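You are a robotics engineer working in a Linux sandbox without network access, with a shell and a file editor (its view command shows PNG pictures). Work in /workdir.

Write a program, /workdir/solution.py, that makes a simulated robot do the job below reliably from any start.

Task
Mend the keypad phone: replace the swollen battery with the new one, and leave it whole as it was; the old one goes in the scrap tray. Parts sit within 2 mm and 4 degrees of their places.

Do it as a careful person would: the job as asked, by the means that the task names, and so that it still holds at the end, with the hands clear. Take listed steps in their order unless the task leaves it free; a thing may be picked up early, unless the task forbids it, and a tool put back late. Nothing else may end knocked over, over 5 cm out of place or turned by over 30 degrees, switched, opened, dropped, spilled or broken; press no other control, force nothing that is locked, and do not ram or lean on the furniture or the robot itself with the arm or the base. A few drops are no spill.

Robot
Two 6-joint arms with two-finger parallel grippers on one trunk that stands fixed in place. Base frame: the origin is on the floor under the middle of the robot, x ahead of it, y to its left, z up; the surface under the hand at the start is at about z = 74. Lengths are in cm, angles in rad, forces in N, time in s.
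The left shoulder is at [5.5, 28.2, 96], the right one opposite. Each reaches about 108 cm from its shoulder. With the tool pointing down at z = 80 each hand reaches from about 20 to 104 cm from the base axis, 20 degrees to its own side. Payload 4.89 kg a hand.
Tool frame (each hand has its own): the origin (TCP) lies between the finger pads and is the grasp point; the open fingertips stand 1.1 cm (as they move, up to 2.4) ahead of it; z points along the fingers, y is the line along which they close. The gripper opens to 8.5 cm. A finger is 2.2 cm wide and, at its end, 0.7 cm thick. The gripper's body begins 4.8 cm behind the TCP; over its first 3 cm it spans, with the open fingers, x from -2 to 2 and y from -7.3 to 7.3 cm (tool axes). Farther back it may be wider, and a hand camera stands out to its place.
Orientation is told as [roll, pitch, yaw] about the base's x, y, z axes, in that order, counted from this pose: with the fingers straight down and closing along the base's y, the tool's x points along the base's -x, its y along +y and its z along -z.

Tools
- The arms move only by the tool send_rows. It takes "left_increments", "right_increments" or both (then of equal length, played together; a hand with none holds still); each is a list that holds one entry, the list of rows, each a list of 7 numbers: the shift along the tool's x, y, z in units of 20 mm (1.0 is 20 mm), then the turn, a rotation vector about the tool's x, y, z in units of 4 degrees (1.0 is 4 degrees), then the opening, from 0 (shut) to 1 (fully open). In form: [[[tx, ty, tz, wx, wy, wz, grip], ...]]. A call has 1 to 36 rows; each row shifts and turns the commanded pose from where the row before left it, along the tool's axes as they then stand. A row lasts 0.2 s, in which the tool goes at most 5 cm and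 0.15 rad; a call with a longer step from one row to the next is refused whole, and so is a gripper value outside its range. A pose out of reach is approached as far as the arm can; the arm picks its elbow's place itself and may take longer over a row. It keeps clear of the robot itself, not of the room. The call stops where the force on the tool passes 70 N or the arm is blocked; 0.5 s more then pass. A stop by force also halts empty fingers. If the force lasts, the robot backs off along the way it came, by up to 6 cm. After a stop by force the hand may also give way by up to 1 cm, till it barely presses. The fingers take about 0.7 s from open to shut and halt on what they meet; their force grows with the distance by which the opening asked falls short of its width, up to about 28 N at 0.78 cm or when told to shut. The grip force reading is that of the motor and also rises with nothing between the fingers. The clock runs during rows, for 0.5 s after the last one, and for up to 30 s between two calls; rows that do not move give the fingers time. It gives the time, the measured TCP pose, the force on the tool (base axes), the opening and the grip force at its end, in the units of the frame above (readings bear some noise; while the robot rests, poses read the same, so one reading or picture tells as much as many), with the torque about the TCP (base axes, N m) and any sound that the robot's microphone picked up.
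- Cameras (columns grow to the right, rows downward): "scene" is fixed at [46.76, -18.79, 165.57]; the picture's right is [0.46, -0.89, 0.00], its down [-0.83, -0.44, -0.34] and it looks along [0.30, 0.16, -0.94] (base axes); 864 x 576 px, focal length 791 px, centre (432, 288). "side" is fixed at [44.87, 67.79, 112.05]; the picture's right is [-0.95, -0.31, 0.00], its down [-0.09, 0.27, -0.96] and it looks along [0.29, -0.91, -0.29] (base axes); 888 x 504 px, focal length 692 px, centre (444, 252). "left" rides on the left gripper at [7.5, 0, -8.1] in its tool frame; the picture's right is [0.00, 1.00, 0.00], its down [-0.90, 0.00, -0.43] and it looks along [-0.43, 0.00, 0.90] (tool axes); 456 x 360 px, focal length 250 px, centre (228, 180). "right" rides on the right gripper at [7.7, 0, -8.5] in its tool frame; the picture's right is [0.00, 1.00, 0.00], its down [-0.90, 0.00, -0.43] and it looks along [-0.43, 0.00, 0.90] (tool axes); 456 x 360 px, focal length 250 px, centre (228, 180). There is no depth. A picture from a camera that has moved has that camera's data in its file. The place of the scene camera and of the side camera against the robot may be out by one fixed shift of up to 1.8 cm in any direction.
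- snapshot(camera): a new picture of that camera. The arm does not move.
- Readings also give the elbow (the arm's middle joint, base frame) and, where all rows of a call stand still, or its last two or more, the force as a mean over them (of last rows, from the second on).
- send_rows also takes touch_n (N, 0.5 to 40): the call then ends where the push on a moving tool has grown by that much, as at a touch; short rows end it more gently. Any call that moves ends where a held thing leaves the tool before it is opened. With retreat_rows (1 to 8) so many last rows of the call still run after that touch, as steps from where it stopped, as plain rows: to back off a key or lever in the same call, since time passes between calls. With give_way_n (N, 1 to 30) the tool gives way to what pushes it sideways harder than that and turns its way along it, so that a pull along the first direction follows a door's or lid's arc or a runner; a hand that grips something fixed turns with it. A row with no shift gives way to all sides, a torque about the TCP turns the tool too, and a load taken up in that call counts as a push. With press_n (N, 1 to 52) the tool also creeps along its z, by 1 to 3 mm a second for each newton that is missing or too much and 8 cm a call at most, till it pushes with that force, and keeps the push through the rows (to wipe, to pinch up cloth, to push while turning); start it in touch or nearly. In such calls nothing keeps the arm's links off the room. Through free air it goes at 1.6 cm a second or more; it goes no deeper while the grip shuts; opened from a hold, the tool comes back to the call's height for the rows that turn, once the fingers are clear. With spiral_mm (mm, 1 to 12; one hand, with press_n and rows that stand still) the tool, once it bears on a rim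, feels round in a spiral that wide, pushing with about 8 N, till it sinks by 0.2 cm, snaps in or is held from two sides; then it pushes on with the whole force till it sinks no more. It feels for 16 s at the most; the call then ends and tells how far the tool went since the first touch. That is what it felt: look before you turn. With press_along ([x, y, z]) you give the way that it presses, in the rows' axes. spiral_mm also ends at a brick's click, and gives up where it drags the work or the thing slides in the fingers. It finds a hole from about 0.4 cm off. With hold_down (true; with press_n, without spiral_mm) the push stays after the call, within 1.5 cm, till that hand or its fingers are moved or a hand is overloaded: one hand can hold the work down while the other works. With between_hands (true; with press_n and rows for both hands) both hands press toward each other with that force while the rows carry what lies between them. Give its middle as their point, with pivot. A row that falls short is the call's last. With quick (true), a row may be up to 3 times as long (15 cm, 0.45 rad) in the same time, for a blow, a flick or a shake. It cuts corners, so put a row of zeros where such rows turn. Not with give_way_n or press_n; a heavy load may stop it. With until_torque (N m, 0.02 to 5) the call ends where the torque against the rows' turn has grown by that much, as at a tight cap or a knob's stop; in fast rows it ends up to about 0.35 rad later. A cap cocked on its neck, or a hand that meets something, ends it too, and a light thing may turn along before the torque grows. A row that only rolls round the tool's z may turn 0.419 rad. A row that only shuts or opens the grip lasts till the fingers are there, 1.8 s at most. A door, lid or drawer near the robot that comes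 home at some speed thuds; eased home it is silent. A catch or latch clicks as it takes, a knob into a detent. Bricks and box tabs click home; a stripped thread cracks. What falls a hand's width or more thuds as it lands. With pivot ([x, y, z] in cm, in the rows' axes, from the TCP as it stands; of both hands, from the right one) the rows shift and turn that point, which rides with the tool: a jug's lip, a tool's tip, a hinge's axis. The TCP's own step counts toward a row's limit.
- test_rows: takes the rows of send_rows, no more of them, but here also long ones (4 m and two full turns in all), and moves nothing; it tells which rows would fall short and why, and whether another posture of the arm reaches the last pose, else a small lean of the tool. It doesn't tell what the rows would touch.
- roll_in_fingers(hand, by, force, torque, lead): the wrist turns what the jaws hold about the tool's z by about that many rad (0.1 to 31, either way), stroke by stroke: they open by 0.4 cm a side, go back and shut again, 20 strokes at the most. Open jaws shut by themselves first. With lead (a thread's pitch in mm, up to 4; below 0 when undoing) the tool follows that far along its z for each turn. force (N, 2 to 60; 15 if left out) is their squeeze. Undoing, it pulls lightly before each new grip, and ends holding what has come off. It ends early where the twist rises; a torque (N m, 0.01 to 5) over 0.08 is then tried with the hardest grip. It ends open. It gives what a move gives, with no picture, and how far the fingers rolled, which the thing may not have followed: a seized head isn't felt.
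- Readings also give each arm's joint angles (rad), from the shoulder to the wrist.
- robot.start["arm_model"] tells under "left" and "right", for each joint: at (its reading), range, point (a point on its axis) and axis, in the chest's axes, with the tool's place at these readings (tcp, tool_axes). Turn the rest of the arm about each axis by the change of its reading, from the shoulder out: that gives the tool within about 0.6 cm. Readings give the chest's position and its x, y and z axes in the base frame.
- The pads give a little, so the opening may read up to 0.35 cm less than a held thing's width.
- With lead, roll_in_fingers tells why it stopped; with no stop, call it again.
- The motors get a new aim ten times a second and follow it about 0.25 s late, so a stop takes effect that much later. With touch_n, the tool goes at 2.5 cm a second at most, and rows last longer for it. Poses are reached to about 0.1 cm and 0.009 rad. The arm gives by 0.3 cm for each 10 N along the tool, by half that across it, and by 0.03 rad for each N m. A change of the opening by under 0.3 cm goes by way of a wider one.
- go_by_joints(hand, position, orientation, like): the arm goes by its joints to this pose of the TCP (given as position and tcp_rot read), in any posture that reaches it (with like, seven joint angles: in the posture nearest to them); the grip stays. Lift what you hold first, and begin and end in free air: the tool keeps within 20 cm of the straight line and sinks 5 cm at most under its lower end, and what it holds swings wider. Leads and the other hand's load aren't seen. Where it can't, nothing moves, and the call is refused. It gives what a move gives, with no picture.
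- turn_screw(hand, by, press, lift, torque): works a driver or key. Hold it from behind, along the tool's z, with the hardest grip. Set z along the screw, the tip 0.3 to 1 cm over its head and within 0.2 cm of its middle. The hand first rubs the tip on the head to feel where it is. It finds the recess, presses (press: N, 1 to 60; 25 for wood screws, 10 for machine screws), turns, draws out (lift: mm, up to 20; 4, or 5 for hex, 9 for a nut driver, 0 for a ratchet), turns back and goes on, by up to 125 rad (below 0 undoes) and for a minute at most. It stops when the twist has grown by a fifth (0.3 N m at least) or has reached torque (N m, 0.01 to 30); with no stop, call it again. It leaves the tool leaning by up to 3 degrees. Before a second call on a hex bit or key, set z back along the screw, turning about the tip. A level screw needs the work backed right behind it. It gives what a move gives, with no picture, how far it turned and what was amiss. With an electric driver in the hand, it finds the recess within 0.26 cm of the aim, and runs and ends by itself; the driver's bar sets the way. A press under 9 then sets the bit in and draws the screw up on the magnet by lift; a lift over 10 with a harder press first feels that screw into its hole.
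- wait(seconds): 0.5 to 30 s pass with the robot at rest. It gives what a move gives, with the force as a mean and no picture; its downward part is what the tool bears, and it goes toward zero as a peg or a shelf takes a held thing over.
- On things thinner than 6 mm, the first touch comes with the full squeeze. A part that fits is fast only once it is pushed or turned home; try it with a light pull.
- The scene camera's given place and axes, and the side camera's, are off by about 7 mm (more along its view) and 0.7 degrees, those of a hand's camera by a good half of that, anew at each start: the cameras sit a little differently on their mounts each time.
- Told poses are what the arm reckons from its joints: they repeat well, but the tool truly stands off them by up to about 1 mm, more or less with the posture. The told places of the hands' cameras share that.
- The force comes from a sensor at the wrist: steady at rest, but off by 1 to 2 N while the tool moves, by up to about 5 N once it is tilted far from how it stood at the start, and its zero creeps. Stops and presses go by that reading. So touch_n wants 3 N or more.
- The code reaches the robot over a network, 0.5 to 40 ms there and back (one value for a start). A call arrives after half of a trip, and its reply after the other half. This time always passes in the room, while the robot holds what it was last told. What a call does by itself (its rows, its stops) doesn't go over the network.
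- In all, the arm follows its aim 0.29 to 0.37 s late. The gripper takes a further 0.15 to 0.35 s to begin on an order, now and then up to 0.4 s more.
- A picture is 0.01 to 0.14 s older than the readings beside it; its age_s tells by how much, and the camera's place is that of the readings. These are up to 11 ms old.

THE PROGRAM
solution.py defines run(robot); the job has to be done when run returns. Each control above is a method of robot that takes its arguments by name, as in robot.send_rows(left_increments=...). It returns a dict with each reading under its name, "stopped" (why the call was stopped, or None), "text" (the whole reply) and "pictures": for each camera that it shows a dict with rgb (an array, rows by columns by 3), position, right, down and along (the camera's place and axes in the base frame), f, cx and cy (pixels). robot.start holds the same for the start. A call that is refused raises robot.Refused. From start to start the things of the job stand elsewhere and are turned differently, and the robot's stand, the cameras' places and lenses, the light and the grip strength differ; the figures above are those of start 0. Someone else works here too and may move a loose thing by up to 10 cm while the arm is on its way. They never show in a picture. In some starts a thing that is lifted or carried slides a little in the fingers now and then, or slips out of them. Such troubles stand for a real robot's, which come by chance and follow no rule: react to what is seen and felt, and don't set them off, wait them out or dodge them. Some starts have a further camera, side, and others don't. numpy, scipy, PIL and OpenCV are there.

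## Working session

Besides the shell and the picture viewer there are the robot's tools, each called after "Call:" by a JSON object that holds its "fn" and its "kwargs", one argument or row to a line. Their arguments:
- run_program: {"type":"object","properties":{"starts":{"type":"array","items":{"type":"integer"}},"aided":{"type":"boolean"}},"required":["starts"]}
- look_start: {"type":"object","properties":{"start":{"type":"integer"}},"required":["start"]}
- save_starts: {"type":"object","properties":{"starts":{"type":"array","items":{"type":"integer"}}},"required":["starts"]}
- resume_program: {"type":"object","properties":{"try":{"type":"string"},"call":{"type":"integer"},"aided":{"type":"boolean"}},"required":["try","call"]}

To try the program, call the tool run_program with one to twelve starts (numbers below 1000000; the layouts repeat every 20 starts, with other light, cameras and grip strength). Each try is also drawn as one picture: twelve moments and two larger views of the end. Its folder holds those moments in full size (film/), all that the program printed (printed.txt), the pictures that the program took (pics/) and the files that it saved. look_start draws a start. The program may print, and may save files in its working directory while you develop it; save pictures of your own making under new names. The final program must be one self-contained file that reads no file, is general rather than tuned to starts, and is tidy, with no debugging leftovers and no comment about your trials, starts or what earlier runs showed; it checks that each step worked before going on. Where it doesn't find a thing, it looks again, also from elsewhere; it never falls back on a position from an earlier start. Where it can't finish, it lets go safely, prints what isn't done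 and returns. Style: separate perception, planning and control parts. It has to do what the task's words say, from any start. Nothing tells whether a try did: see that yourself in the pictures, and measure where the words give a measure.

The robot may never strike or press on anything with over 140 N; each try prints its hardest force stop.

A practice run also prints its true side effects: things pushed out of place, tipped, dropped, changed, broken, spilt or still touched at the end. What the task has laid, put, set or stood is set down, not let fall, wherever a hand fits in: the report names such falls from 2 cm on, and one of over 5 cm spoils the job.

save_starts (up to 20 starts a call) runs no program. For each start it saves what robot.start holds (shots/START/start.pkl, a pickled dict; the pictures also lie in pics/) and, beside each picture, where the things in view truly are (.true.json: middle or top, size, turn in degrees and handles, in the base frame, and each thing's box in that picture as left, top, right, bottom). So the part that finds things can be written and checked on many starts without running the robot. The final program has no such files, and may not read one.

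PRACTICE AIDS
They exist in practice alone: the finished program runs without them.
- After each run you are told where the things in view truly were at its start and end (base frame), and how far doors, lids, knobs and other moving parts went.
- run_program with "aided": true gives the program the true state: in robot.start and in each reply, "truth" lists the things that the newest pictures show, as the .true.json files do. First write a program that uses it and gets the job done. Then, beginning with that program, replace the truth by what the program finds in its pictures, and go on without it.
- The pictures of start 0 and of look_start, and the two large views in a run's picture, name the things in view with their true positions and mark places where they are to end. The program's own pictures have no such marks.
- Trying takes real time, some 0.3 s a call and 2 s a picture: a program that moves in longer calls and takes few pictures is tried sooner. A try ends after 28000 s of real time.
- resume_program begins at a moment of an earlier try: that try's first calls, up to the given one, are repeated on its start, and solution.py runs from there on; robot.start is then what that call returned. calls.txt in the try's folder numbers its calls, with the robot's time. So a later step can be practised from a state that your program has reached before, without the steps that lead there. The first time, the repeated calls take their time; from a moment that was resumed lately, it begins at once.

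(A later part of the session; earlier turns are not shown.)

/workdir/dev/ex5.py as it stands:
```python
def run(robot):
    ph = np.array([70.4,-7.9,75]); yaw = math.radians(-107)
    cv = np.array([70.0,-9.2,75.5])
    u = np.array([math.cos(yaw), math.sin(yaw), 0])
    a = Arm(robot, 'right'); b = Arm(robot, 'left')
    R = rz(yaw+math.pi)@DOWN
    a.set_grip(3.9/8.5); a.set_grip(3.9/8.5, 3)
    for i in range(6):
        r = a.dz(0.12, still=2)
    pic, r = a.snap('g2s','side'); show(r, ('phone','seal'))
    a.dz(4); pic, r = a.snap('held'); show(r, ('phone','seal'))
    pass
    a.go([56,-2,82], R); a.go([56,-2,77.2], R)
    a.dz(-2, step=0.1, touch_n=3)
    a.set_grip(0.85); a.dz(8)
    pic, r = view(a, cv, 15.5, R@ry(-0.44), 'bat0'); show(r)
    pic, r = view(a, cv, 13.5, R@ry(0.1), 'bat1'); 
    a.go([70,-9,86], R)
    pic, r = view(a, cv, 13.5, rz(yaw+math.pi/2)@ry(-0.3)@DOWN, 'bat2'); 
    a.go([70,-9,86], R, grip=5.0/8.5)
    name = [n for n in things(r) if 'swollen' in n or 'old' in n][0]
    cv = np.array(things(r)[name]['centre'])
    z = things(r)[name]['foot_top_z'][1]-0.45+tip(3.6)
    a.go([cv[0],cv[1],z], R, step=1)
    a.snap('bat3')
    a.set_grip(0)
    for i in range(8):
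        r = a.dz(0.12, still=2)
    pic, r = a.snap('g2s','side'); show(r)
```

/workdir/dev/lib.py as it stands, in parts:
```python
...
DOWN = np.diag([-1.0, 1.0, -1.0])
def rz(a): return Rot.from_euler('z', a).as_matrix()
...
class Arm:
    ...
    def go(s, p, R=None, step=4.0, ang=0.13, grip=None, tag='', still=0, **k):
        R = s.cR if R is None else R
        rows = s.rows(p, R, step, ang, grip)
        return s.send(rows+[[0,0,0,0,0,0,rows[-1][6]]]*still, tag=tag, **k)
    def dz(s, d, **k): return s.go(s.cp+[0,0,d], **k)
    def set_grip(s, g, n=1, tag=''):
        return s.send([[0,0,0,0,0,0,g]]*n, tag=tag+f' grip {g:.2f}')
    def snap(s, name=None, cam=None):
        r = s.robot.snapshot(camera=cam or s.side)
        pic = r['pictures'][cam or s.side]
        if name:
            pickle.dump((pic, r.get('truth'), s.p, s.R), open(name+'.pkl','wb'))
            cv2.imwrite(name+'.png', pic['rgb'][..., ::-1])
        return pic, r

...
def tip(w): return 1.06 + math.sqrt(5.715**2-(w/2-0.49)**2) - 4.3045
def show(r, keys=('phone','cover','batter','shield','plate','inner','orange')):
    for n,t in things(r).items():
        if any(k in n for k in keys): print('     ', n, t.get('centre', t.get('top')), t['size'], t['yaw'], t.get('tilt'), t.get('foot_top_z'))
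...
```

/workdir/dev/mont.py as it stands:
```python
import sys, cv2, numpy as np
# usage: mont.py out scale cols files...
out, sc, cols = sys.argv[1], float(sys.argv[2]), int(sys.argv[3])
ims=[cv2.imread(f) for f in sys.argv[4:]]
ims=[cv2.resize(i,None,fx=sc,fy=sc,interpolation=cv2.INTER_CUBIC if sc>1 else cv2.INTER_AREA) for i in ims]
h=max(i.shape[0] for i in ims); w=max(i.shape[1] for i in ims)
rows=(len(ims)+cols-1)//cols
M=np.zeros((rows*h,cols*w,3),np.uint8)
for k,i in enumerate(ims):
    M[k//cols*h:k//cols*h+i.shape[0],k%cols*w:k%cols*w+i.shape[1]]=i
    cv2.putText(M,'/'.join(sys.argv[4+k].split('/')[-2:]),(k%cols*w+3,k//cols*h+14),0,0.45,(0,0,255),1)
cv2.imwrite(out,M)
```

```bash
cd /workdir; R=$(ls -d runs/* | tail -1); echo $R; head -30 $R/printed.txt | cut -c1-200; python3 dev/mont.py view/m.png 2 2 $R/bat?.png
```

```text
runs/007_start0
[62.0] r  grip 0.46 p=[69.98 -9.18 77.47] e=[-0.05 -0.01  0.01] er=[-1.91  0.59  0.  ] F=[-0.72 -0.51  0.34] T=[ 0.03  0.   -0.01] w=3.96 gf=1.0 oF=[1.8, 1.0, -1.3] 
[63.3] r  grip 0.46 p=[69.99 -9.18 77.46] e=[-0.04 -0.01  0.  ] er=[-1.91  0.59  0.  ] F=[-0.91 -0.5   0.5 ] T=[ 0.1  -0.04  0.  ] w=3.96 gf=0.6 oF=[1.8, 0.8, -1.1] 
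[64.5] r  p=[70.   -9.17 77.55] e=[-0.03  0.   -0.03] er=[-1.91  0.59  0.  ] F=[-0.28 -0.41 -0.94] T=[ 0.03 -0.01 -0.01] w=4.0 gf=0.1 oF=[1.9, 0.9, -1.0] heard: pop 
[65.7] r  p=[70.01 -9.18 77.67] e=[-0.02 -0.01 -0.03] er=[-1.91  0.59  0.  ] F=[-0.35 -0.22 -1.45] T=[ 0.02 -0.03  0.  ] w=4.0 gf=1.3 oF=[1.9, 1.1, -1.1] 
[67.0] r  p=[70.   -9.17 77.76] e=[-0.03  0.   -0.06] er=[-1.91  0.59  0.  ] F=[-0.12 -0.03 -1.26] T=[-0.03  0.   -0.01] w=4.0 gf=0.7 oF=[1.8, 0.9, -1.2] 
[68.2] r  p=[69.98 -9.15 77.89] e=[-0.05  0.02 -0.05] er=[0. 0. 0.] F=[-0.19 -0.26 -0.87] T=[ 0.04  0.04 -0.02] w=4.0 gf=0.9 oF=[1.5, 0.9, -1.6] heard: snap 
[69.4] r  p=[70.   -9.16 78.04] e=[-0.03  0.01 -0.02] er=[-1.32  2.5   0.  ] F=[-0.44 -0.03 -0.37] T=[ 0.01 -0.05 -0.01] w=4.0 gf=1.9 oF=[1.4, 1.0, -1.5] heard: pop 
[70.6] r  p=[69.98 -9.16 78.15] e=[-0.05  0.01 -0.03] er=[0. 0. 0.] F=[-0.67 -0.15 -0.5 ] T=[ 0.05 -0.04 -0.01] w=3.92 gf=0.1 oF=[1.6, 1.1, -1.6] heard: snap 
      keypad phone [70.4, -7.9, 75.0] [12.4, 5.4, 2.1] -107.0 0 [74.0, 76.1]
      battery seal [70.0, -9.2, 75.5] [6.3, 4.3, 0.9] -107.0 0 [75.0, 75.9]
[71.5] r  p=[70.   -9.18 82.11] e=[-0.03 -0.01 -0.07] er=[0. 0. 0.] F=[-0.2 -0.2 -0.7] T=[ 0.02 -0.03 -0.01] w=3.92 gf=0.0 oF=[1.6, 1.0, -1.3] 
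      keypad phone [70.5, -8.0, 75.0] [12.4, 5.4, 2.1] -106.0 0 [74.0, 76.1]
      battery seal [70.1, -9.3, 75.4] [6.3, 4.3, 0.9] -106.0 0 [75.0, 75.9]
[73.0] r  p=[55.94 -2.05 81.92] e=[-0.06 -0.05 -0.08] er=[-3.09 -3.24 -2.09] F=[ 0.2 -0.7 -0.3] T=[ 0.1   0.02 -0.01] w=3.92 gf=0.1 oF=[2.0, 1.2, -1.8] 
[74.0] r  p=[55.94 -2.04 77.16] e=[-0.06 -0.04 -0.04] er=[-2.87  0.88 -2.09] F=[-0.3 -0.4 -0.3] T=[ 0.05 -0.04  0.  ] w=3.92 gf=0.2 oF=[1.7, 1.1, -1.7] 
[76.7] r  p=[55.94 -2.09 76.28] e=[-0.06 -0.09  0.  ] er=[-2.87  0.88 -2.09] F=[-0.5 -0.5  0.5] T=[ 0.07 -0.06  0.01] w=3.92 gf=0.0 oF=[1.7, 1.0, -1.5] stopped in row 11 (right hand): the force on the
[78.1] r  grip 0.85 p=[55.95 -2.09 76.28] e=[-0.05 -0.09  0.  ] er=[-2.87  0.88 -2.09] F=[-0.24 -0.42  0.44] T=[ 0.04 -0.02  0.  ] w=7.2 gf=0.0 oF=[2.3, 0.8, -1.2] 
[79.2] r  p=[55.95 -2.07 84.27] e=[-0.05 -0.07 -0.01] er=[-1.91  0.59 -2.09] F=[ 0.3 -0.3 -0.6] T=[ 0.05  0.04 -0.01] w=7.2 gf=0.0 oF=[2.1, 1.1, -1.3] 
[80.8] r  p=[ 69.52 -10.53  80.95] e=[-0.07  0.02  0.05] er=[-2.44 -1.15  2.06] F=[-0.3  1.3  0. ] T=[-0.19 -0.03 -0.01] w=7.2 gf=0.2 oF=[1.6, 0.7, -0.9] 
      keypad phone [70.5, -8.0, 75.0] [12.4, 5.4, 2.1] -106.0 0 [74.0, 76.1]
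      new battery [75.0, 8.5, 75.6] [5.6, 3.6, 0.6] -95.0 0 [75.3, 75.9]
      battery seal [70.1, -9.3, 75.4] [6.3, 4.3, 0.9] -106.0 0 [75.0, 75.9]
      yellow back cover [56.0, -11.9, 74.5] [9.6, 5.4, 1.0] -107.0 0 [74.0, 75.0]
      battery board [75.0, 8.5, 74.6] [10.0, 9.0, 1.3] -95.0 0 [74.0, 75.3]
[82.6] r  p=[70.6  -7.06 79.02] e=[-0.05 -0.    0.04] er=[-3.45 -1.03  4.11] F=[ 0.  -1.  -0.5] T=[ 0.13 -0.02 -0.02] w=7.2 gf=0.0 oF=[1.7, 1.0, -0.8] 
[83.6] r  p=[69.95 -8.95 85.93] e=[-0.05  0.05 -0.07] er=[-6.7   2.04  2.91] F=[-0.1 -0.2 -0.2] T=[ 0.03 -0.02  0.  ] w=7.2 gf=0.0 oF=[1.9, 1.3, -1.3] 
[86.9] r  p=[70.72 -9.38 79.57] e=[ 0.04  0.03 -0.  ] er=[-3.91 -2.98 -4.19] F=[ 0.2 -0.1  0.5] T=[-0.01  0.02  0.01] w=7.2 gf=0.1 oF=[2.1, 1.2, -1.0] 
[90.1] r  p=[69.95 -9.01 86.03] e=[-0.05 -0.01  0.03] er=[-6.69  2.05 -0.09] F=[ 0.4 -0.9 -0.6] T=[ 0.1   0.05 -0.02] w=5.0 gf=0.0 oF=[1.5, 0.7, -1.2] 
Traceback (most recent call last):
```

```bash
cd /workdir; sed -i 's#a.set_grip(3.9/8.5); a.set_grip(3.9/8.5, 3)#a.set_grip(3.45/8.5); a.set_grip(3.45/8.5, 3)#' dev/ex5.py
cat dev/lib.py dev/ex5.py > solution.py
```

```text
(no output)
```

Call:
{"fn": "resume_program", "kwargs": {
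  "try": "005_start0",
  "call": 42,
  "aided": true
}}

```text
start 0: the program crashed; ended at 89 s after 24 calls; force stops 0; side effects: none; picture: runs/008_start0/film.png
truly, at the start (base frame, cm): keypad phone middle [70.4, -7.8, 75.0], turned -107.0 degrees; new battery middle [75.0, 8.5, 75.6], turned -95.0 degrees; yellow back cover middle [70.0, -9.2, 75.5], turned -107.0 degrees; scrap top [77.5, -27.0, 74.4], turned -90.0 degrees; winding rod middle [80.6, 26.9, 79.2], turned -90.0 degrees; chuck body middle [67.5, 27.0, 75.4], turned -90.0 degrees; ball bearing middle [61.2, 27.0, 75.5], turned -90.0 degrees; tool housing middle [80.5, 20.0, 79.0], turned -90.0 degrees; collet middle [67.5, 20.0, 75.1], turned -90.0 degrees; knurled chuck nut middle [74.0, 23.5, 75.3], turned -90.0 degrees; nose piece middle [61.2, 20.0, 75.6], turned -90.0 degrees; grey parts board middle [71.0, 23.5, 75.4], turned -90.0 degrees; battery board middle [75.0, 8.5, 74.6], turned -95.0 degrees; scrap tray middle [77.5, -27.0, 75.2], turned -90.0 degrees; gearbox middle [80.5, 50.0, 76.6], turned -90.0 degrees; leaflet middle [98.4, 38.5, 87.3], turned -90.0 degrees
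truly, at the end (base frame, cm): keypad phone middle [70.2, -7.8, 75.0], turned -107.0 degrees; new battery middle [75.0, 8.5, 75.6], turned -95.0 degrees; battery seal middle [56.0, -2.0, 74.4], turned -107.0 degrees; yellow back cover middle [56.0, -11.9, 74.5], turned -107.0 degrees; scrap top [77.5, -27.0, 74.4], turned -90.0 degrees; tool housing middle [80.5, 20.0, 79.0], turned -90.0 degrees; battery board middle [75.0, 8.5, 74.6], turned -95.0 degrees; collet middle [67.5, 20.0, 75.1], turned -90.0 degrees; knurled chuck nut middle [74.0, 23.5, 75.3], turned -90.0 degrees; scrap tray middle [77.5, -27.0, 75.2], turned -90.0 degrees; winding rod middle [80.6, 26.9, 79.2], turned -90.0 degrees; nose piece middle [61.2, 20.0, 75.6], turned -90.0 degrees; grey parts board middle [71.0, 23.5, 75.4], turned -90.0 degrees; chuck body middle [67.5, 27.0, 75.4], turned -90.0 degrees; ball bearing middle [61.2, 27.0, 75.5], turned -90.0 degrees; leaflet middle [100.4, -19.2, 87.3], turned -104.0 degrees
.03] er=[-1.91  0.59 -2.09] F=[ 0.2 -1.3 -0.7] T=[ 0.17  0.02 -0.01] w=3.92 gf=12.8 oF=[1.5, 0.9, -1.8] 
[74.0] r  p=[55.97 -2.   77.22] e=[-0.03  0.    0.02] er=[-3.82  1.17 -2.09] F=[ 0.1 -0.6 -0.5] T=[0.07 0.02 0.  ] w=3.92 gf=12.8 oF=[1.7, 0.8, -1.4] 
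[76.2] r  p=[55.99 -2.03 76.55] e=[-0.01 -0.03  0.  ] er=[-3.82  1.17 -2.09] F=[-0.7 -0.5  0.5] T=[ 0.06 -0.05  0.01] w=3.92 gf=12.8 oF=[1.6, 0.9, -1.4] stopped in row 8 (right hand): the force on the tool changed by as much as was asked; the commanded pose now lies on the row's line, as far along as the tool got 
[77.4] r  grip 0.85 p=[55.99 -2.03 76.55] e=[-0.01 -0.03  0.  ] er=[-3.82  1.17 -2.09] F=[-0.36 -0.39  0.19] T=[0.07 0.01 0.  ] w=7.27 gf=0.1 oF=[1.7, 0.7, -1.4] 
[78.4] r  p=[55.93 -2.03 84.53] e=[-0.07 -0.03 -0.02] er=[-3.82  1.17 -2.09] F=[-0.2 -0.4 -1.1] T=[ 0.03 -0.02 -0.03] w=7.27 gf=0.0 oF=[2.2, 0.6, -1.4] 
[80.0] r  p=[ 69.51 -10.57  80.87] e=[-0.08 -0.02 -0.03] er=[-6.17  3.77  4.76] F=[-0.8  1.1  0. ] T=[-0.16 -0.09 -0.03] w=7.27 gf=0.1 oF=[1.8, 1.1, -1.3] 
      keypad phone [70.2, -7.8, 75.0] [12.4, 5.4, 2.1] -107.0 0 [74.0, 76.1]
      new battery [75.0, 8.5, 75.6] [5.6, 3.6, 0.6] -95.0 0 [75.3, 75.9]
      battery seal [56.0, -2.0, 74.4] [6.3, 4.3, 0.9] -107.0 0 [74.0, 74.9]
      yellow back cover [56.0, -11.9, 74.5] [9.6, 5.4, 1.0] -107.0 0 [74.0, 75.0]
      battery board [75.0, 8.5, 74.6] [10.0, 9.0, 1.3] -95.0 0 [74.0, 75.3]
[81.8] r  p=[70.6  -7.06 79.01] e=[-0.05 -0.    0.03] er=[-5.45  2.7   1.81] F=[ 0.4 -1.  -0.6] T=[ 0.14  0.06 -0.01] w=7.27 gf=0.0 oF=[1.9, 0.8, -1.3] 
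[82.8] r  p=[69.91 -8.95 85.94] e=[-0.09  0.05 -0.06] er=[-5.66 -1.42  3.92] F=[-0.2 -0.3 -0.6] T=[ 0.02 -0.03 -0.01] w=7.27 gf=0.0 oF=[2.1, 1.0, -1.0] 
[86.1] r  p=[70.66 -9.41 79.57] e=[-0.02 -0.   -0.  ] er=[-4.82 -2.72  2.52] F=[0.5 0.6 0. ] T=[-0.12  0.05 -0.03] w=7.27 gf=0.1 oF=[1.7, 1.0, -1.3] 
[89.3] r  p=[69.93 -8.95 86.02] e=[-0.07  0.05  0.02] er=[-5.37 -0.45 -2.09] F=[ 0.4 -0.2 -0.3] T=[ 0.02  0.05 -0.01] w=5.0 gf=0.0 oF=[1.6, 1.0, -1.5] 
Traceback (most recent call last):
  File "solution.py", line 99, in run
    name = [n for n in things(r) if 'swollen' in n or 'old' in n][0]
           ~~~~~~~~~~~~~~~~~~~~~~~~~~~~~~~~~~~~~~~~~~~~~~~~~~~~~~^^^
IndexError: list index out of range
```

```bash
cd /workdir; R=$(ls -d runs/* | tail -1); echo $R; head -32 $R/printed.txt | cut -c1-200; python3 dev/mont.py view/m.png 2 2 $R/bat?.png
```

```text
runs/008_start0
[62.0] r  grip 0.41 p=[70.02 -9.16 77.56] e=[-0.01  0.01  0.1 ] er=[0. 0. 0.] F=[-0.4  -0.65  1.41] T=[ 0.09 -0.05 -0.02] w=3.92 gf=11.5 oF=[1.8, 1.0, -1.3] heard: pop 
[63.3] r  grip 0.41 p=[70.01 -9.18 77.46] e=[-0.02 -0.01  0.  ] er=[-1.91  0.59  0.  ] F=[-0.98 -0.64  2.23] T=[ 0.12 -0.05  0.04] w=4.07 gf=13.7 oF=[1.7, 0.7, -1.1] 
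[64.5] r  p=[70.02 -9.18 77.55] e=[-0.01 -0.01 -0.03] er=[-1.32  2.5   0.  ] F=[-0.27 -0.35 -0.93] T=[0.04 0.03 0.01] w=3.92 gf=12.7 oF=[1.8, 0.9, -1.0] 
[65.7] r  p=[70.01 -9.16 77.7 ] e=[-0.02  0.01  0.  ] er=[-1.32  2.5   0.  ] F=[-0.45 -0.22 -1.32] T=[ 0.05 -0.01  0.01] w=3.96 gf=13.3 oF=[1.7, 1.2, -1.2] 
[67.0] r  p=[70.   -9.17 77.77] e=[-0.03  0.   -0.05] er=[-1.32  2.5   0.  ] F=[-0.05 -0.11 -0.68] T=[-0.01 -0.01  0.  ] w=3.89 gf=13.4 oF=[1.7, 1.0, -1.2] 
[68.2] r  p=[70.01 -9.15 77.93] e=[-0.02  0.02 -0.01] er=[-1.32  2.5   0.  ] F=[-0.15 -0.3  -0.62] T=[ 0.04 -0.01 -0.01] w=3.92 gf=13.0 oF=[1.4, 0.9, -1.6] 
[69.4] r  p=[70.   -9.16 78.03] e=[-0.03  0.01 -0.03] er=[-1.32  2.5   0.  ] F=[-0.26 -0.17 -0.66] T=[ 0.02 -0.08 -0.02] w=3.89 gf=13.3 oF=[1.4, 1.0, -1.5] 
[70.6] r  p=[70.   -9.16 78.12] e=[-0.03  0.01 -0.06] er=[-1.32  2.5   0.  ] F=[-0.17 -0.36 -0.95] T=[ 0.07 -0.03 -0.01] w=3.96 gf=13.1 oF=[1.6, 1.1, -1.6] 
      keypad phone [70.2, -7.8, 75.0] [12.4, 5.4, 2.1] -107.0 0 [74.0, 76.1]
      battery seal [70.0, -9.1, 76.4] [6.3, 4.3, 0.9] -108.0 9 [75.6, 77.3]
[71.5] r  p=[69.97 -9.2  82.14] e=[-0.06 -0.03 -0.04] er=[-1.32  2.5   0.  ] F=[-0.3  0.  -0.9] T=[-0.01 -0.04 -0.01] w=3.92 gf=12.7 oF=[1.6, 0.8, -1.4] 
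      keypad phone [70.2, -7.8, 75.0] [12.4, 5.4, 2.1] -107.0 0 [74.0, 76.1]
      battery seal [70.0, -9.2, 80.5] [6.3, 4.3, 0.9] -108.0 9 [79.6, 81.3]
[73.0] r  p=[55.96 -2.01 81.97] e=[-0.04 -0.01 -0.03] er=[-1.91  0.59 -2.09] F=[ 0.2 -1.3 -0.7] T=[ 0.17  0.02 -0.01] w=3.92 gf=12.8 oF=[1.5, 0.9, -1.8] 
[74.0] r  p=[55.97 -2.   77.22] e=[-0.03  0.    0.02] er=[-3.82  1.17 -2.09] F=[ 0.1 -0.6 -0.5] T=[0.07 0.02 0.  ] w=3.92 gf=12.8 oF=[1.7, 0.8, -1.4] 
[76.2] r  p=[55.99 -2.03 76.55] e=[-0.01 -0.03  0.  ] er=[-3.82  1.17 -2.09] F=[-0.7 -0.5  0.5] T=[ 0.06 -0.05  0.01] w=3.92 gf=12.8 oF=[1.6, 0.9, -1.4] stopped in row 8 (right hand): the force on the
[77.4] r  grip 0.85 p=[55.99 -2.03 76.55] e=[-0.01 -0.03  0.  ] er=[-3.82  1.17 -2.09] F=[-0.36 -0.39  0.19] T=[0.07 0.01 0.  ] w=7.27 gf=0.1 oF=[1.7, 0.7, -1.4] 
[78.4] r  p=[55.93 -2.03 84.53] e=[-0.07 -0.03 -0.02] er=[-3.82  1.17 -2.09] F=[-0.2 -0.4 -1.1] T=[ 0.03 -0.02 -0.03] w=7.27 gf=0.0 oF=[2.2, 0.6, -1.4] 
[80.0] r  p=[ 69.51 -10.57  80.87] e=[-0.08 -0.02 -0.03] er=[-6.17  3.77  4.76] F=[-0.8  1.1  0. ] T=[-0.16 -0.09 -0.03] w=7.27 gf=0.1 oF=[1.8, 1.1, -1.3] 
      keypad phone [70.2, -7.8, 75.0] [12.4, 5.4, 2.1] -107.0 0 [74.0, 76.1]
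      new battery [75.0, 8.5, 75.6] [5.6, 3.6, 0.6] -95.0 0 [75.3, 75.9]
      battery seal [56.0, -2.0, 74.4] [6.3, 4.3, 0.9] -107.0 0 [74.0, 74.9]
      yellow back cover [56.0, -11.9, 74.5] [9.6, 5.4, 1.0] -107.0 0 [74.0, 75.0]
      battery board [75.0, 8.5, 74.6] [10.0, 9.0, 1.3] -95.0 0 [74.0, 75.3]
[81.8] r  p=[70.6  -7.06 79.01] e=[-0.05 -0.    0.03] er=[-5.45  2.7   1.81] F=[ 0.4 -1.  -0.6] T=[ 0.14  0.06 -0.01] w=7.27 gf=0.0 oF=[1.9, 0.8, -1.3] 
[82.8] r  p=[69.91 -8.95 85.94] e=[-0.09  0.05 -0.06] er=[-5.66 -1.42  3.92] F=[-0.2 -0.3 -0.6] T=[ 0.02 -0.03 -0.01] w=7.27 gf=0.0 oF=[2.1, 1.0, -1.0] 
[86.1] r  p=[70.66 -9.41 79.57] e=[-0.02 -0.   -0.  ] er=[-4.82 -2.72  2.52] F=[0.5 0.6 0. ] T=[-0.12  0.05 -0.03] w=7.27 gf=0.1 oF=[1.7, 1.0, -1.3] 
[89.3] r  p=[69.93 -8.95 86.02] e=[-0.07  0.05  0.02] er=[-5.37 -0.45 -2.09] F=[ 0.4 -0.2 -0.3] T=[ 0.02  0.05 -0.01] w=5.0 gf=0.0 oF=[1.6, 1.0, -1.5] 
Traceback (most recent call last):
```

View /workdir/view/m.png

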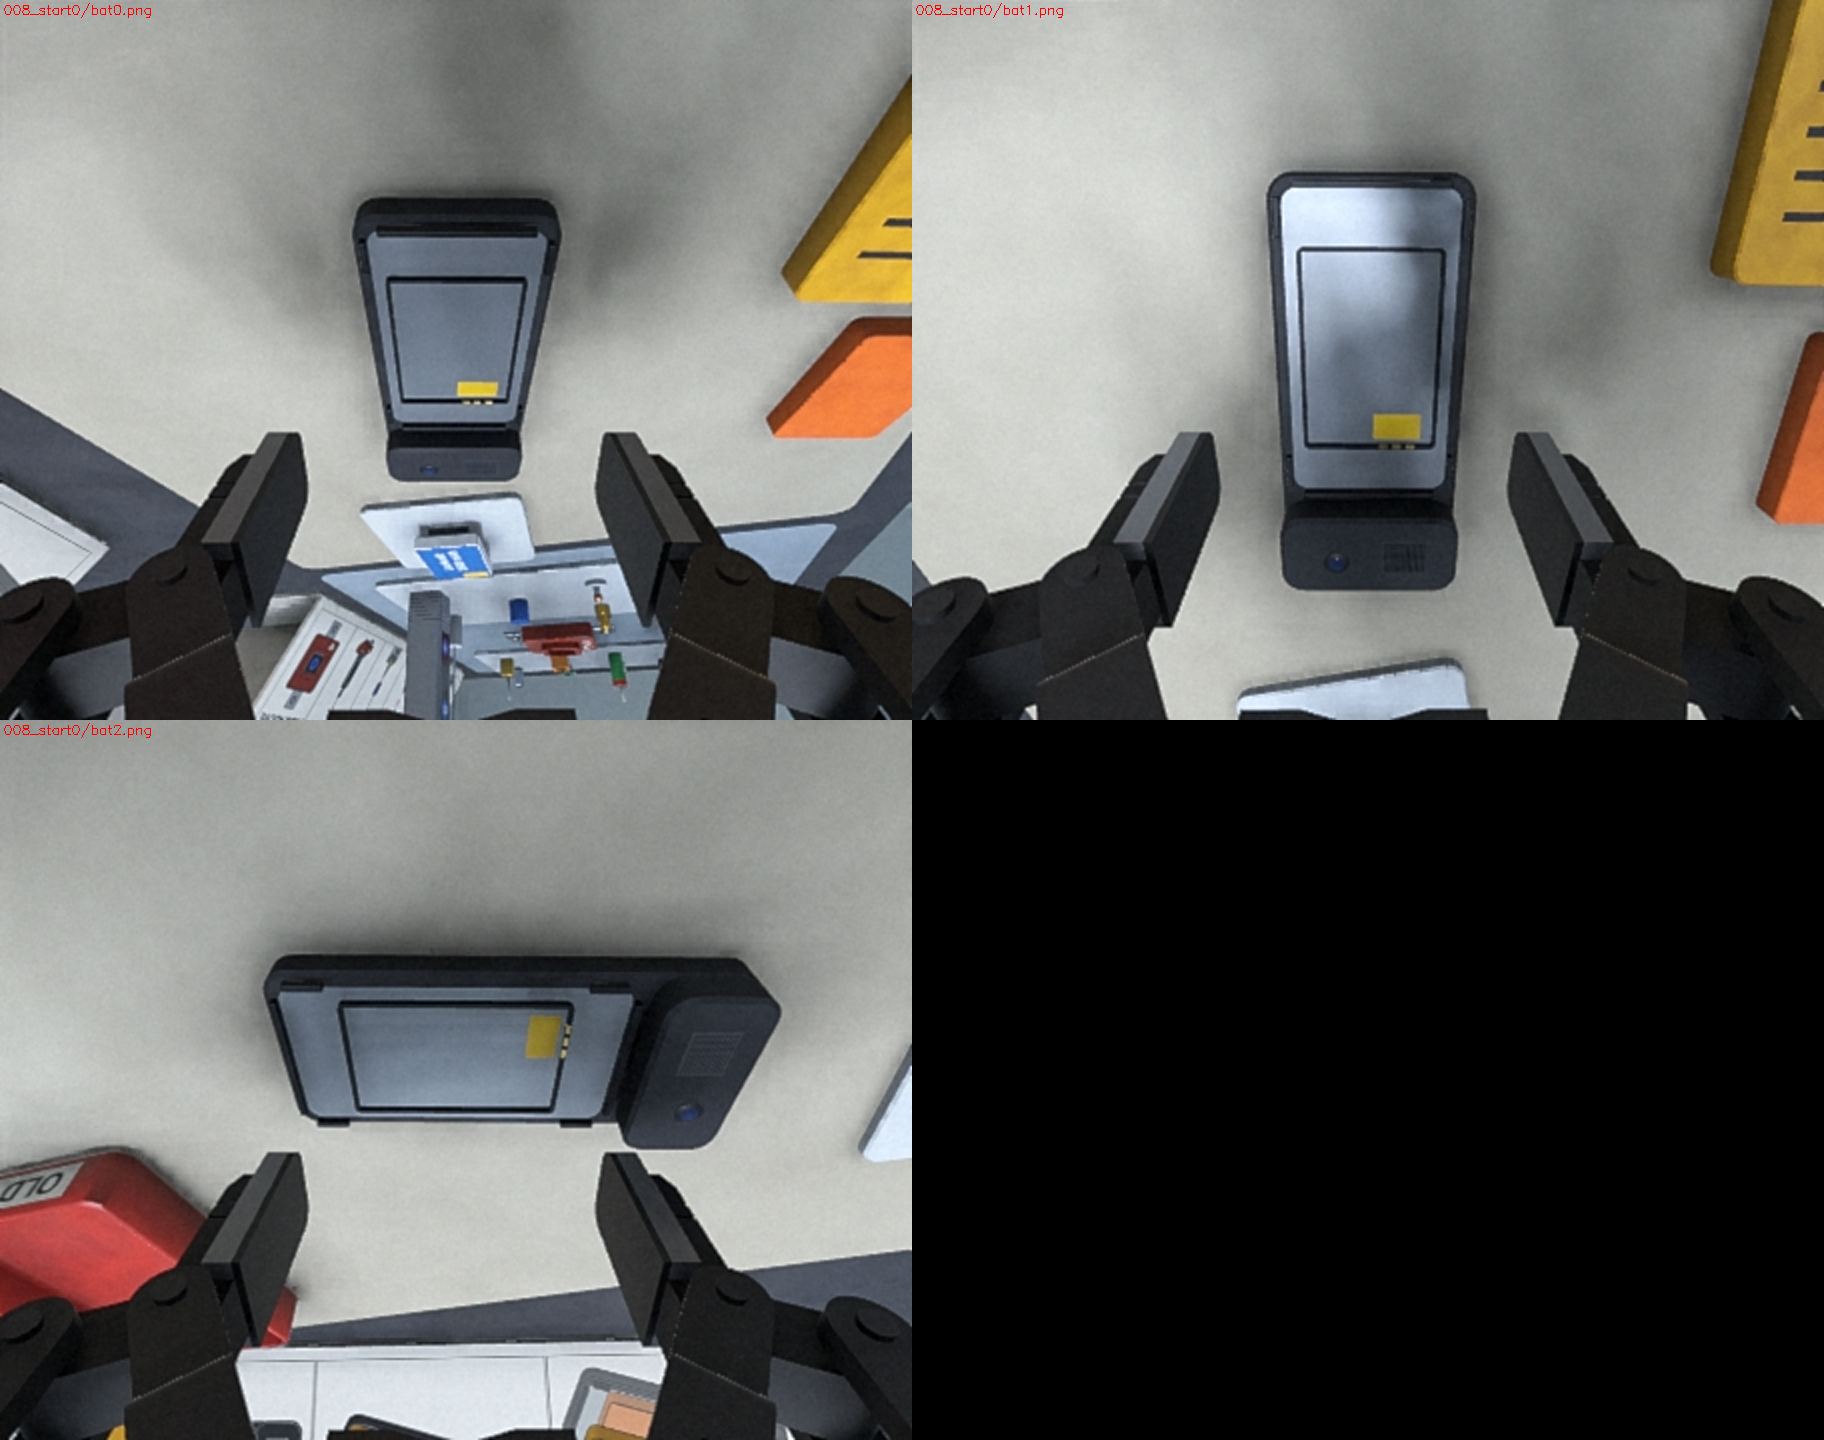

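```bash
cd /workdir; R=runs/008_start0; ls $R/film; python3 - <<'EOF'
import cv2,numpy as np
R='runs/008_start0/'
a=cv2.resize(cv2.imread(R+'held.png')[100:360,100:360],None,fx=3,fy=3,interpolation=cv2.INTER_CUBIC)
b=cv2.resize(cv2.imread(R+'g2s.png')[270:400,380:510],None,fx=6,fy=6,interpolation=cv2.INTER_CUBIC)
cv2.imwrite('view/m.png',np.hstack([a,b]))
EOF
```

```text
00_58s.png
01_63s.png
02_63s.png
03_69s.png
04_69s.png
05_76s.png
06_76s.png
07_82s.png
08_82s.png
09_89s.png
10_89s.png
11_89s.png
```

View /workdir/view/m.png

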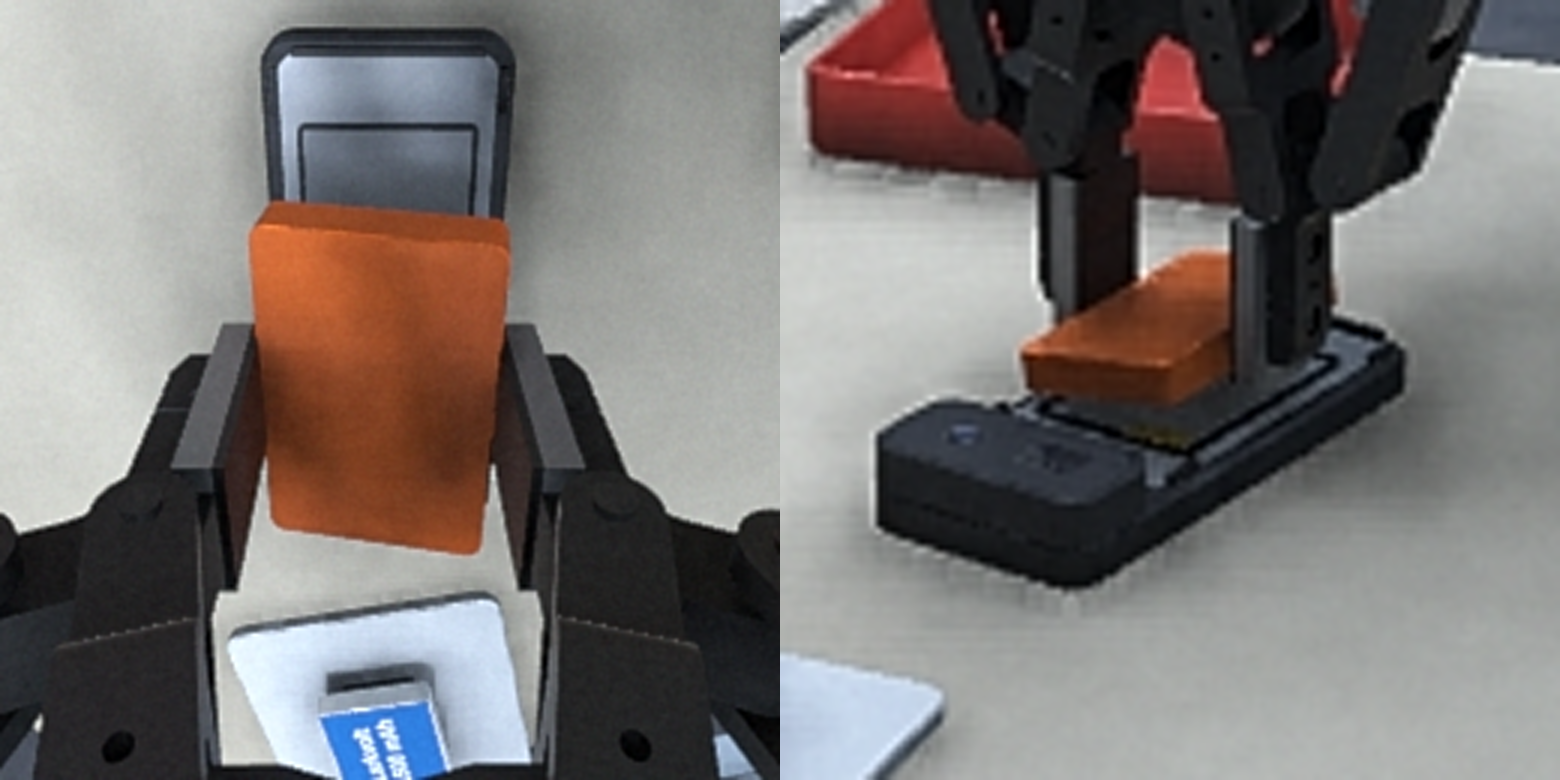

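View /workdir/runs/008_start0/film.png

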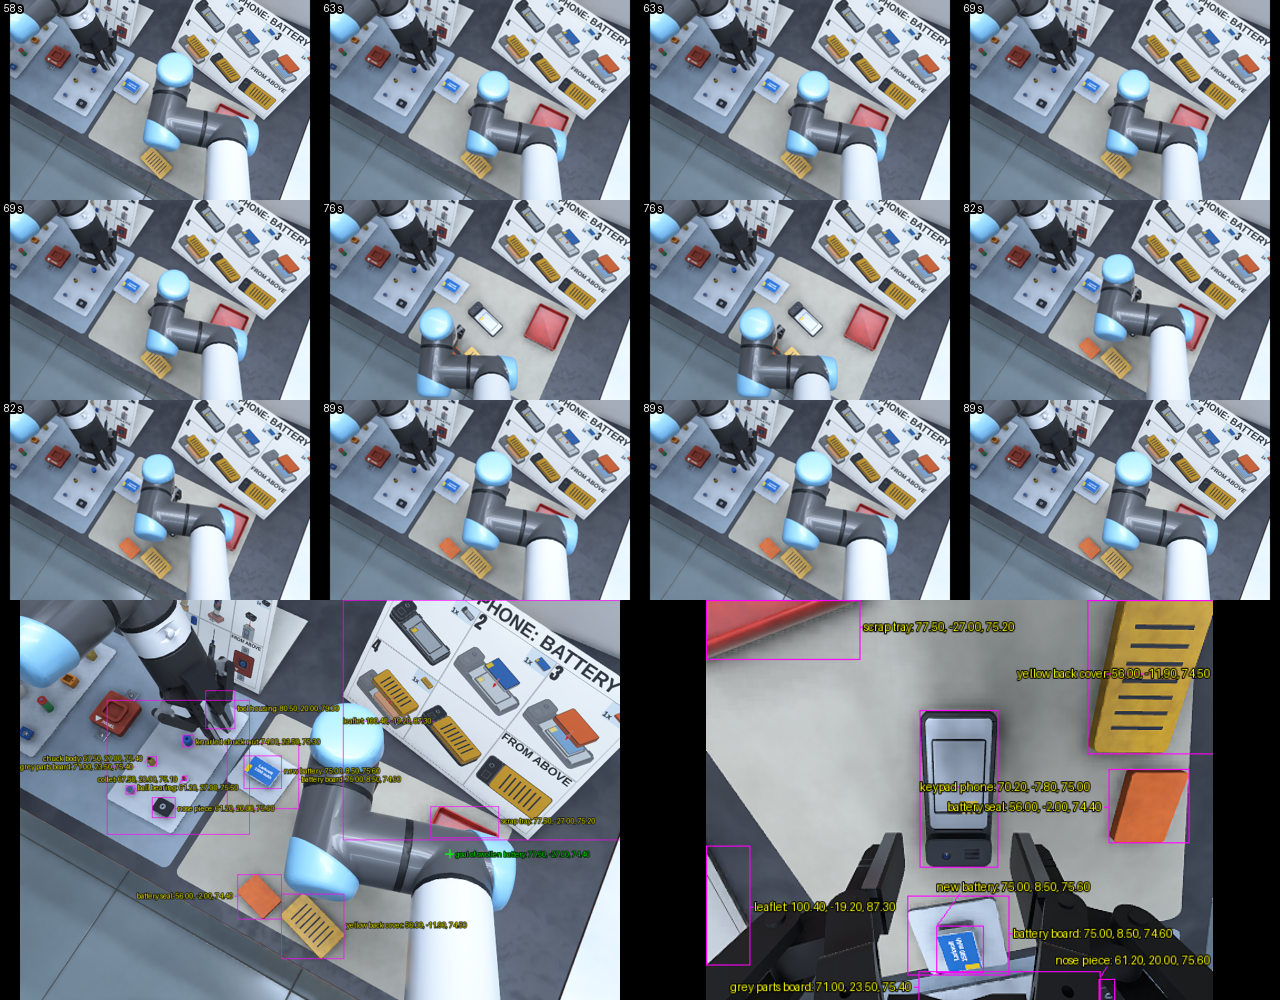

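```bash
cd /workdir; cat > dev/ex6.py <<'EOF'
def run(robot):
    yaw = math.radians(-107)
    sv = np.array([56.0,-2.0,74.4])
    a = Arm(robot, 'right')
    R = rz(yaw+math.pi)@DOWN
    a.go([56,-2,84], R, grip=5.2/8.5)
    a.go([56,-2,74.45+tip(4.3)], R, step=1)
    for w in (4.4,4.3,4.2,4.1,4.0,3.9,3.8,3.6):
        a.set_grip(5.2/8.5)
        a.set_grip(w/8.5); 
        if w in (4.2, 3.6): a.snap(f'w{w}')
    a.set_grip(5.2/8.5)
    a.dz(5)
    R = rz(yaw+math.pi/2)@DOWN
    a.go([56,-2,80], R, grip=7.2/8.5)
    a.go([56,-2,74.45+tip(6.3)], R, step=1)
    for w in (6.4,6.3,6.2,6.1,6.0,5.9):
        a.set_grip(7.2/8.5)
        a.set_grip(w/8.5); 
    a.snap('e0')
    a.dz(4, step=0.5)
    pic, r = a.snap('e1'); show(r)
    pic, r = a.snap('e2','side'); show(r)
EOF
cat dev/lib.py dev/ex6.py > solution.py; tail -3 runs/008_start0/calls.txt
```

```text
64 86.1 s send_rows
65 86.1 s snapshot
66 89.3 s send_rows
```

Call:
{"fn": "resume_program", "kwargs": {
  "try": "008_start0",
  "call": 66,
  "aided": true
}}

```text
start 0: the program ran to its end; ended at 136 s after 40 calls; force stops 0; side effects: none; picture: runs/009_start0/film.png
truly, at the start (base frame, cm): keypad phone middle [70.4, -7.8, 75.0], turned -107.0 degrees; new battery middle [75.0, 8.5, 75.6], turned -95.0 degrees; yellow back cover middle [70.0, -9.2, 75.5], turned -107.0 degrees; scrap top [77.5, -27.0, 74.4], turned -90.0 degrees; winding rod middle [80.6, 26.9, 79.2], turned -90.0 degrees; chuck body middle [67.5, 27.0, 75.4], turned -90.0 degrees; ball bearing middle [61.2, 27.0, 75.5], turned -90.0 degrees; tool housing middle [80.5, 20.0, 79.0], turned -90.0 degrees; collet middle [67.5, 20.0, 75.1], turned -90.0 degrees; knurled chuck nut middle [74.0, 23.5, 75.3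], turned -90.0 degrees; nose piece middle [61.2, 20.0, 75.6], turned -90.0 degrees; grey parts board middle [71.0, 23.5, 75.4], turned -90.0 degrees; battery board middle [75.0, 8.5, 74.6], turned -95.0 degrees; scrap tray middle [77.5, -27.0, 75.2], turned -90.0 degrees; gearbox middle [80.5, 50.0, 76.6], turned -90.0 degrees; leaflet middle [98.4, 38.5, 87.3], turned -90.0 degrees
truly, at the end (base frame, cm): keypad phone middle [70.2, -7.8, 75.0], turned -107.0 degrees; new battery middle [75.0, 8.5, 75.6], turned -95.0 degrees; battery seal middle [56.0, -2.1, 74.4], turned -107.0 degrees; yellow back cover middle [56.0, -11.9, 74.5], turned -107.0 degrees; scrap top [77.5, -27.0, 74.4], turned -90.0 degrees; tool housing middle [80.5, 20.0, 79.0], turned -90.0 degrees; battery board middle [75.0, 8.5, 74.6], turned -95.0 degrees; collet middle [67.5, 20.0, 75.1], turned -90.0 degrees; knurled chuck nut middle [74.0, 23.5, 75.3], turned -90.0 degrees; winding rod middle [80.6, 26.9, 79.2], turned -90.0 degrees; nose piece middle [61.2, 20.0, 75.6], turned -90.0 degrees; grey parts board middle [71.0, 23.5, 75.4], turned -90.0 degrees; chuck body middle [67.5, 27.0, 75.4], turned -90.0 degrees; ball bearing middle [61.2, 27.0, 75.5], turned -90.0 degrees; scrap tray middle [77.5, -27.0, 75.2], turned -90.0 degrees; leaflet middle [98.4, 38.5, 87.3], turned -90.0 degrees
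-3.36  8.71] F=[-0.14 -0.62  0.16] T=[0.11 0.   0.01] w=7.24 gf=0.1 oF=[2.1, 1.3, -0.9] 
[123.7] r  grip 0.74 p=[56.04 -2.03 76.24] e=[ 0.04 -0.03 -0.02] er=[ 4.21 -3.36  8.71] F=[-0.1  -0.62  0.1 ] T=[ 0.05 -0.03  0.02] w=6.34 gf=0.1 oF=[2.2, 1.2, -0.5] 
[125.1] r  grip 0.85 p=[56.04 -2.04 76.24] e=[ 0.04 -0.04 -0.02] er=[ 4.21 -3.36  8.71] F=[-0.04 -0.57  0.13] T=[ 0.07 -0.02  0.  ] w=7.2 gf=0.0 oF=[2.3, 1.1, -0.6] 
[126.3] r  grip 0.73 p=[56.04 -2.04 76.24] e=[ 0.04 -0.04 -0.02] er=[ 4.21 -3.36  8.71] F=[ 0.02 -0.47  0.05] T=[ 0.06 -0.03  0.01] w=6.23 gf=0.7 oF=[2.3, 1.5, -0.8] 
[127.6] r  grip 0.85 p=[56.04 -2.03 76.24] e=[ 0.04 -0.03 -0.02] er=[ 4.21 -3.36  8.71] F=[ 0.01 -0.48  0.11] T=[0.03 0.   0.  ] w=7.24 gf=0.2 oF=[2.1, 1.5, -0.8] 
[128.8] r  grip 0.72 p=[56.04 -2.03 76.24] e=[ 0.04 -0.03 -0.02] er=[ 4.21 -3.36  8.71] F=[ 0.02 -0.58  0.2 ] T=[0.02 0.03 0.01] w=6.16 gf=0.2 oF=[2.3, 1.1, -0.6] 
[130.0] r  grip 0.85 p=[56.04 -2.03 76.24] e=[ 0.04 -0.03 -0.02] er=[ 4.21 -3.36  8.71] F=[ 0.06 -0.58  0.26] T=[0.09 0.02 0.01] w=7.24 gf=0.1 oF=[2.7, 1.0, -0.5] 
[131.3] r  grip 0.71 p=[56.04 -2.03 76.25] e=[ 0.04 -0.03 -0.01] er=[ 4.21 -3.36  8.71] F=[ 0.14 -0.49  0.39] T=[-0.01  0.02  0.  ] w=6.08 gf=0.7 oF=[2.3, 1.2, -0.7] 
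[132.3] r  grip 0.85 p=[56.04 -2.03 76.25] e=[ 0.04 -0.03 -0.01] er=[ 4.21 -3.36  8.71] F=[ 0.16 -0.61  0.22] T=[0.07 0.04 0.  ] w=7.2 gf=0.1 oF=[2.4, 1.2, -0.6] 
[133.7] r  grip 0.69 p=[56.04 -2.04 76.26] e=[ 0.04 -0.04 -0.  ] er=[ 4.21 -3.36  8.71] F=[ 0.   -0.71  0.45] T=[ 0.1  -0.01  0.  ] w=5.98 gf=0.9 oF=[2.3, 1.1, -1.1] 
[136.0] r  p=[56.04 -2.05 80.23] e=[ 0.04 -0.05 -0.03] er=[ 4.21 -3.36  8.71] F=[ 0.1 -0.9 -0.2] T=[ 0.12 -0.01 -0.01] w=5.87 gf=0.0 oF=[2.0, 1.1, -1.2] 
      keypad phone [70.2, -7.8, 75.0] [12.4, 5.4, 2.1] -107.0 0 [74.0, 76.1]
      new battery [75.0, 8.5, 75.6] [5.6, 3.6, 0.6] -95.0 0 [75.3, 75.9]
      battery seal [56.0, -2.1, 74.4] [6.3, 4.3, 0.9] -107.0 0 [74.0, 74.9]
      yellow back cover [56.0, -11.9, 74.5] [9.6, 5.4, 1.0] -107.0 0 [74.0, 75.0]
      battery board [75.0, 8.5, 74.6] [10.0, 9.0, 1.3] -95.0 0 [74.0, 75.3]
      keypad phone [70.2, -7.8, 75.0] [12.4, 5.4, 2.1] -107.0 0 [74.0, 76.1]
      new battery [75.0, 8.5, 75.6] [5.6, 3.6, 0.6] -95.0 0 [75.3, 75.9]
      battery seal [56.0, -2.1, 74.4] [6.3, 4.3, 0.9] -107.0 0 [74.0, 74.9]
      yellow back cover [56.0, -11.9, 74.5] [9.6, 5.4, 1.0] -107.0 0 [74.0, 75.0]
      battery board [75.0, 8.5, 74.6] [10.0, 9.0, 1.3] -95.0 0 [74.0, 75.3]
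```

```bash
cd /workdir; R=$(ls -d runs/* | tail -1); echo $R; cat $R/printed.txt | grep -v 'grip 0.61\|grip 0.85' | sed 's/ e=.*F=\[\(.*\)\] T=.*w=/ F=\1 w=/' | cut -c1-200; python3 dev/mont.py view/m.png 2 2 $R/w4.2.png $R/w3.6.png $R/e0.png $R/e1.png
```

```text
runs/009_start0
[90.7] r  p=[56.01 -2.01 83.95] F=-0.2 -0.6 -0.3 w=5.18 gf=0.0 oF=[2.0, 0.5, -1.5] 
[93.0] r  p=[56.04 -2.02 76.67] F= 0.1 -0.1  0.3 w=5.18 gf=0.1 oF=[2.0, 0.9, -1.2] 
[94.8] r  grip 0.52 p=[56.04 -2.02 76.69] F= 0.06 -0.24  0.05 w=4.36 gf=0.1 oF=[2.0, 1.1, -1.2] 
[97.3] r  grip 0.51 p=[56.04 -2.02 76.7 ] F= 0.06 -0.42  0.12 w=4.28 gf=0.5 oF=[2.0, 0.9, -1.0] 
[99.5] r  grip 0.49 p=[56.04 -2.02 76.7 ] F= 0.1  -0.62  0.1  w=4.25 gf=0.3 oF=[1.8, 0.6, -0.7] 
[101.8] r  grip 0.48 p=[56.04 -2.02 76.7 ] F= 0.16 -0.75  0.11 w=4.21 gf=1.3 oF=[2.1, 0.7, -0.9] 
[104.3] r  grip 0.47 p=[56.04 -2.02 76.71] F= 0.01 -0.6   0.32 w=4.03 gf=1.0 oF=[2.0, 1.2, -0.6] 
[107.3] r  grip 0.46 p=[56.04 -2.02 76.67] F=-0.08 -0.43  0.42 w=4.0 gf=1.4 oF=[1.7, 1.3, -1.2] 
[109.8] r  grip 0.45 p=[56.04 -2.02 76.72] F=-0.11 -0.35  0.71 w=3.85 gf=23.9 oF=[1.7, 1.4, -1.0] 
[112.5] r  grip 0.42 p=[56.04 -2.02 76.63] F=-0.01 -0.3   0.4  w=3.89 gf=6.5 oF=[2.0, 1.2, -1.4] 
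[114.7] r  p=[56.   -2.06 81.68] F= 0.2  0.  -0.1 w=5.26 gf=0.1 oF=[2.1, 1.2, -1.2] 
[118.0] r  p=[56.04 -2.02 79.99] F= 0.  -0.3  0.3 w=7.24 gf=0.1 oF=[2.0, 1.2, -1.0] 
[119.4] r  p=[56.04 -2.04 76.23] F=-0.2 -0.5  0.4 w=7.24 gf=0.0 oF=[2.2, 1.1, -0.8] 
[121.4] r  grip 0.75 p=[56.04 -2.03 76.24] F=-0.21 -0.62  0.2  w=6.41 gf=0.0 oF=[2.3, 1.0, -0.9] 
[123.7] r  grip 0.74 p=[56.04 -2.03 76.24] F=-0.1  -0.62  0.1  w=6.34 gf=0.1 oF=[2.2, 1.2, -0.5] 
[126.3] r  grip 0.73 p=[56.04 -2.04 76.24] F= 0.02 -0.47  0.05 w=6.23 gf=0.7 oF=[2.3, 1.5, -0.8] 
[128.8] r  grip 0.72 p=[56.04 -2.03 76.24] F= 0.02 -0.58  0.2  w=6.16 gf=0.2 oF=[2.3, 1.1, -0.6] 
[131.3] r  grip 0.71 p=[56.04 -2.03 76.25] F= 0.14 -0.49  0.39 w=6.08 gf=0.7 oF=[2.3, 1.2, -0.7] 
[133.7] r  grip 0.69 p=[56.04 -2.04 76.26] F= 0.   -0.71  0.45 w=5.98 gf=0.9 oF=[2.3, 1.1, -1.1] 
[136.0] r  p=[56.04 -2.05 80.23] F= 0.1 -0.9 -0.2 w=5.87 gf=0.0 oF=[2.0, 1.1, -1.2] 
      keypad phone [70.2, -7.8, 75.0] [12.4, 5.4, 2.1] -107.0 0 [74.0, 76.1]
      new battery [75.0, 8.5, 75.6] [5.6, 3.6, 0.6] -95.0 0 [75.3, 75.9]
      battery seal [56.0, -2.1, 74.4] [6.3, 4.3, 0.9] -107.0 0 [74.0, 74.9]
      yellow back cover [56.0, -11.9, 74.5] [9.6, 5.4, 1.0] -107.0 0 [74.0, 75.0]
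      battery board [75.0, 8.5, 74.6] [10.0, 9.0, 1.3] -95.0 0 [74.0, 75.3]
      keypad phone [70.2, -7.8, 75.0] [12.4, 5.4, 2.1] -107.0 0 [74.0, 76.1]
      new battery [75.0, 8.5, 75.6] [5.6, 3.6, 0.6] -95.0 0 [75.3, 75.9]
      battery seal [56.0, -2.1, 74.4] [6.3, 4.3, 0.9] -107.0 0 [74.0, 74.9]
      yellow back cover [56.0, -11.9, 74.5] [9.6, 5.4, 1.0] -107.0 0 [74.0, 75.0]
      battery board [75.0, 8.5, 74.6] [10.0, 9.0, 1.3] -95.0 0 [74.0, 75.3]
```

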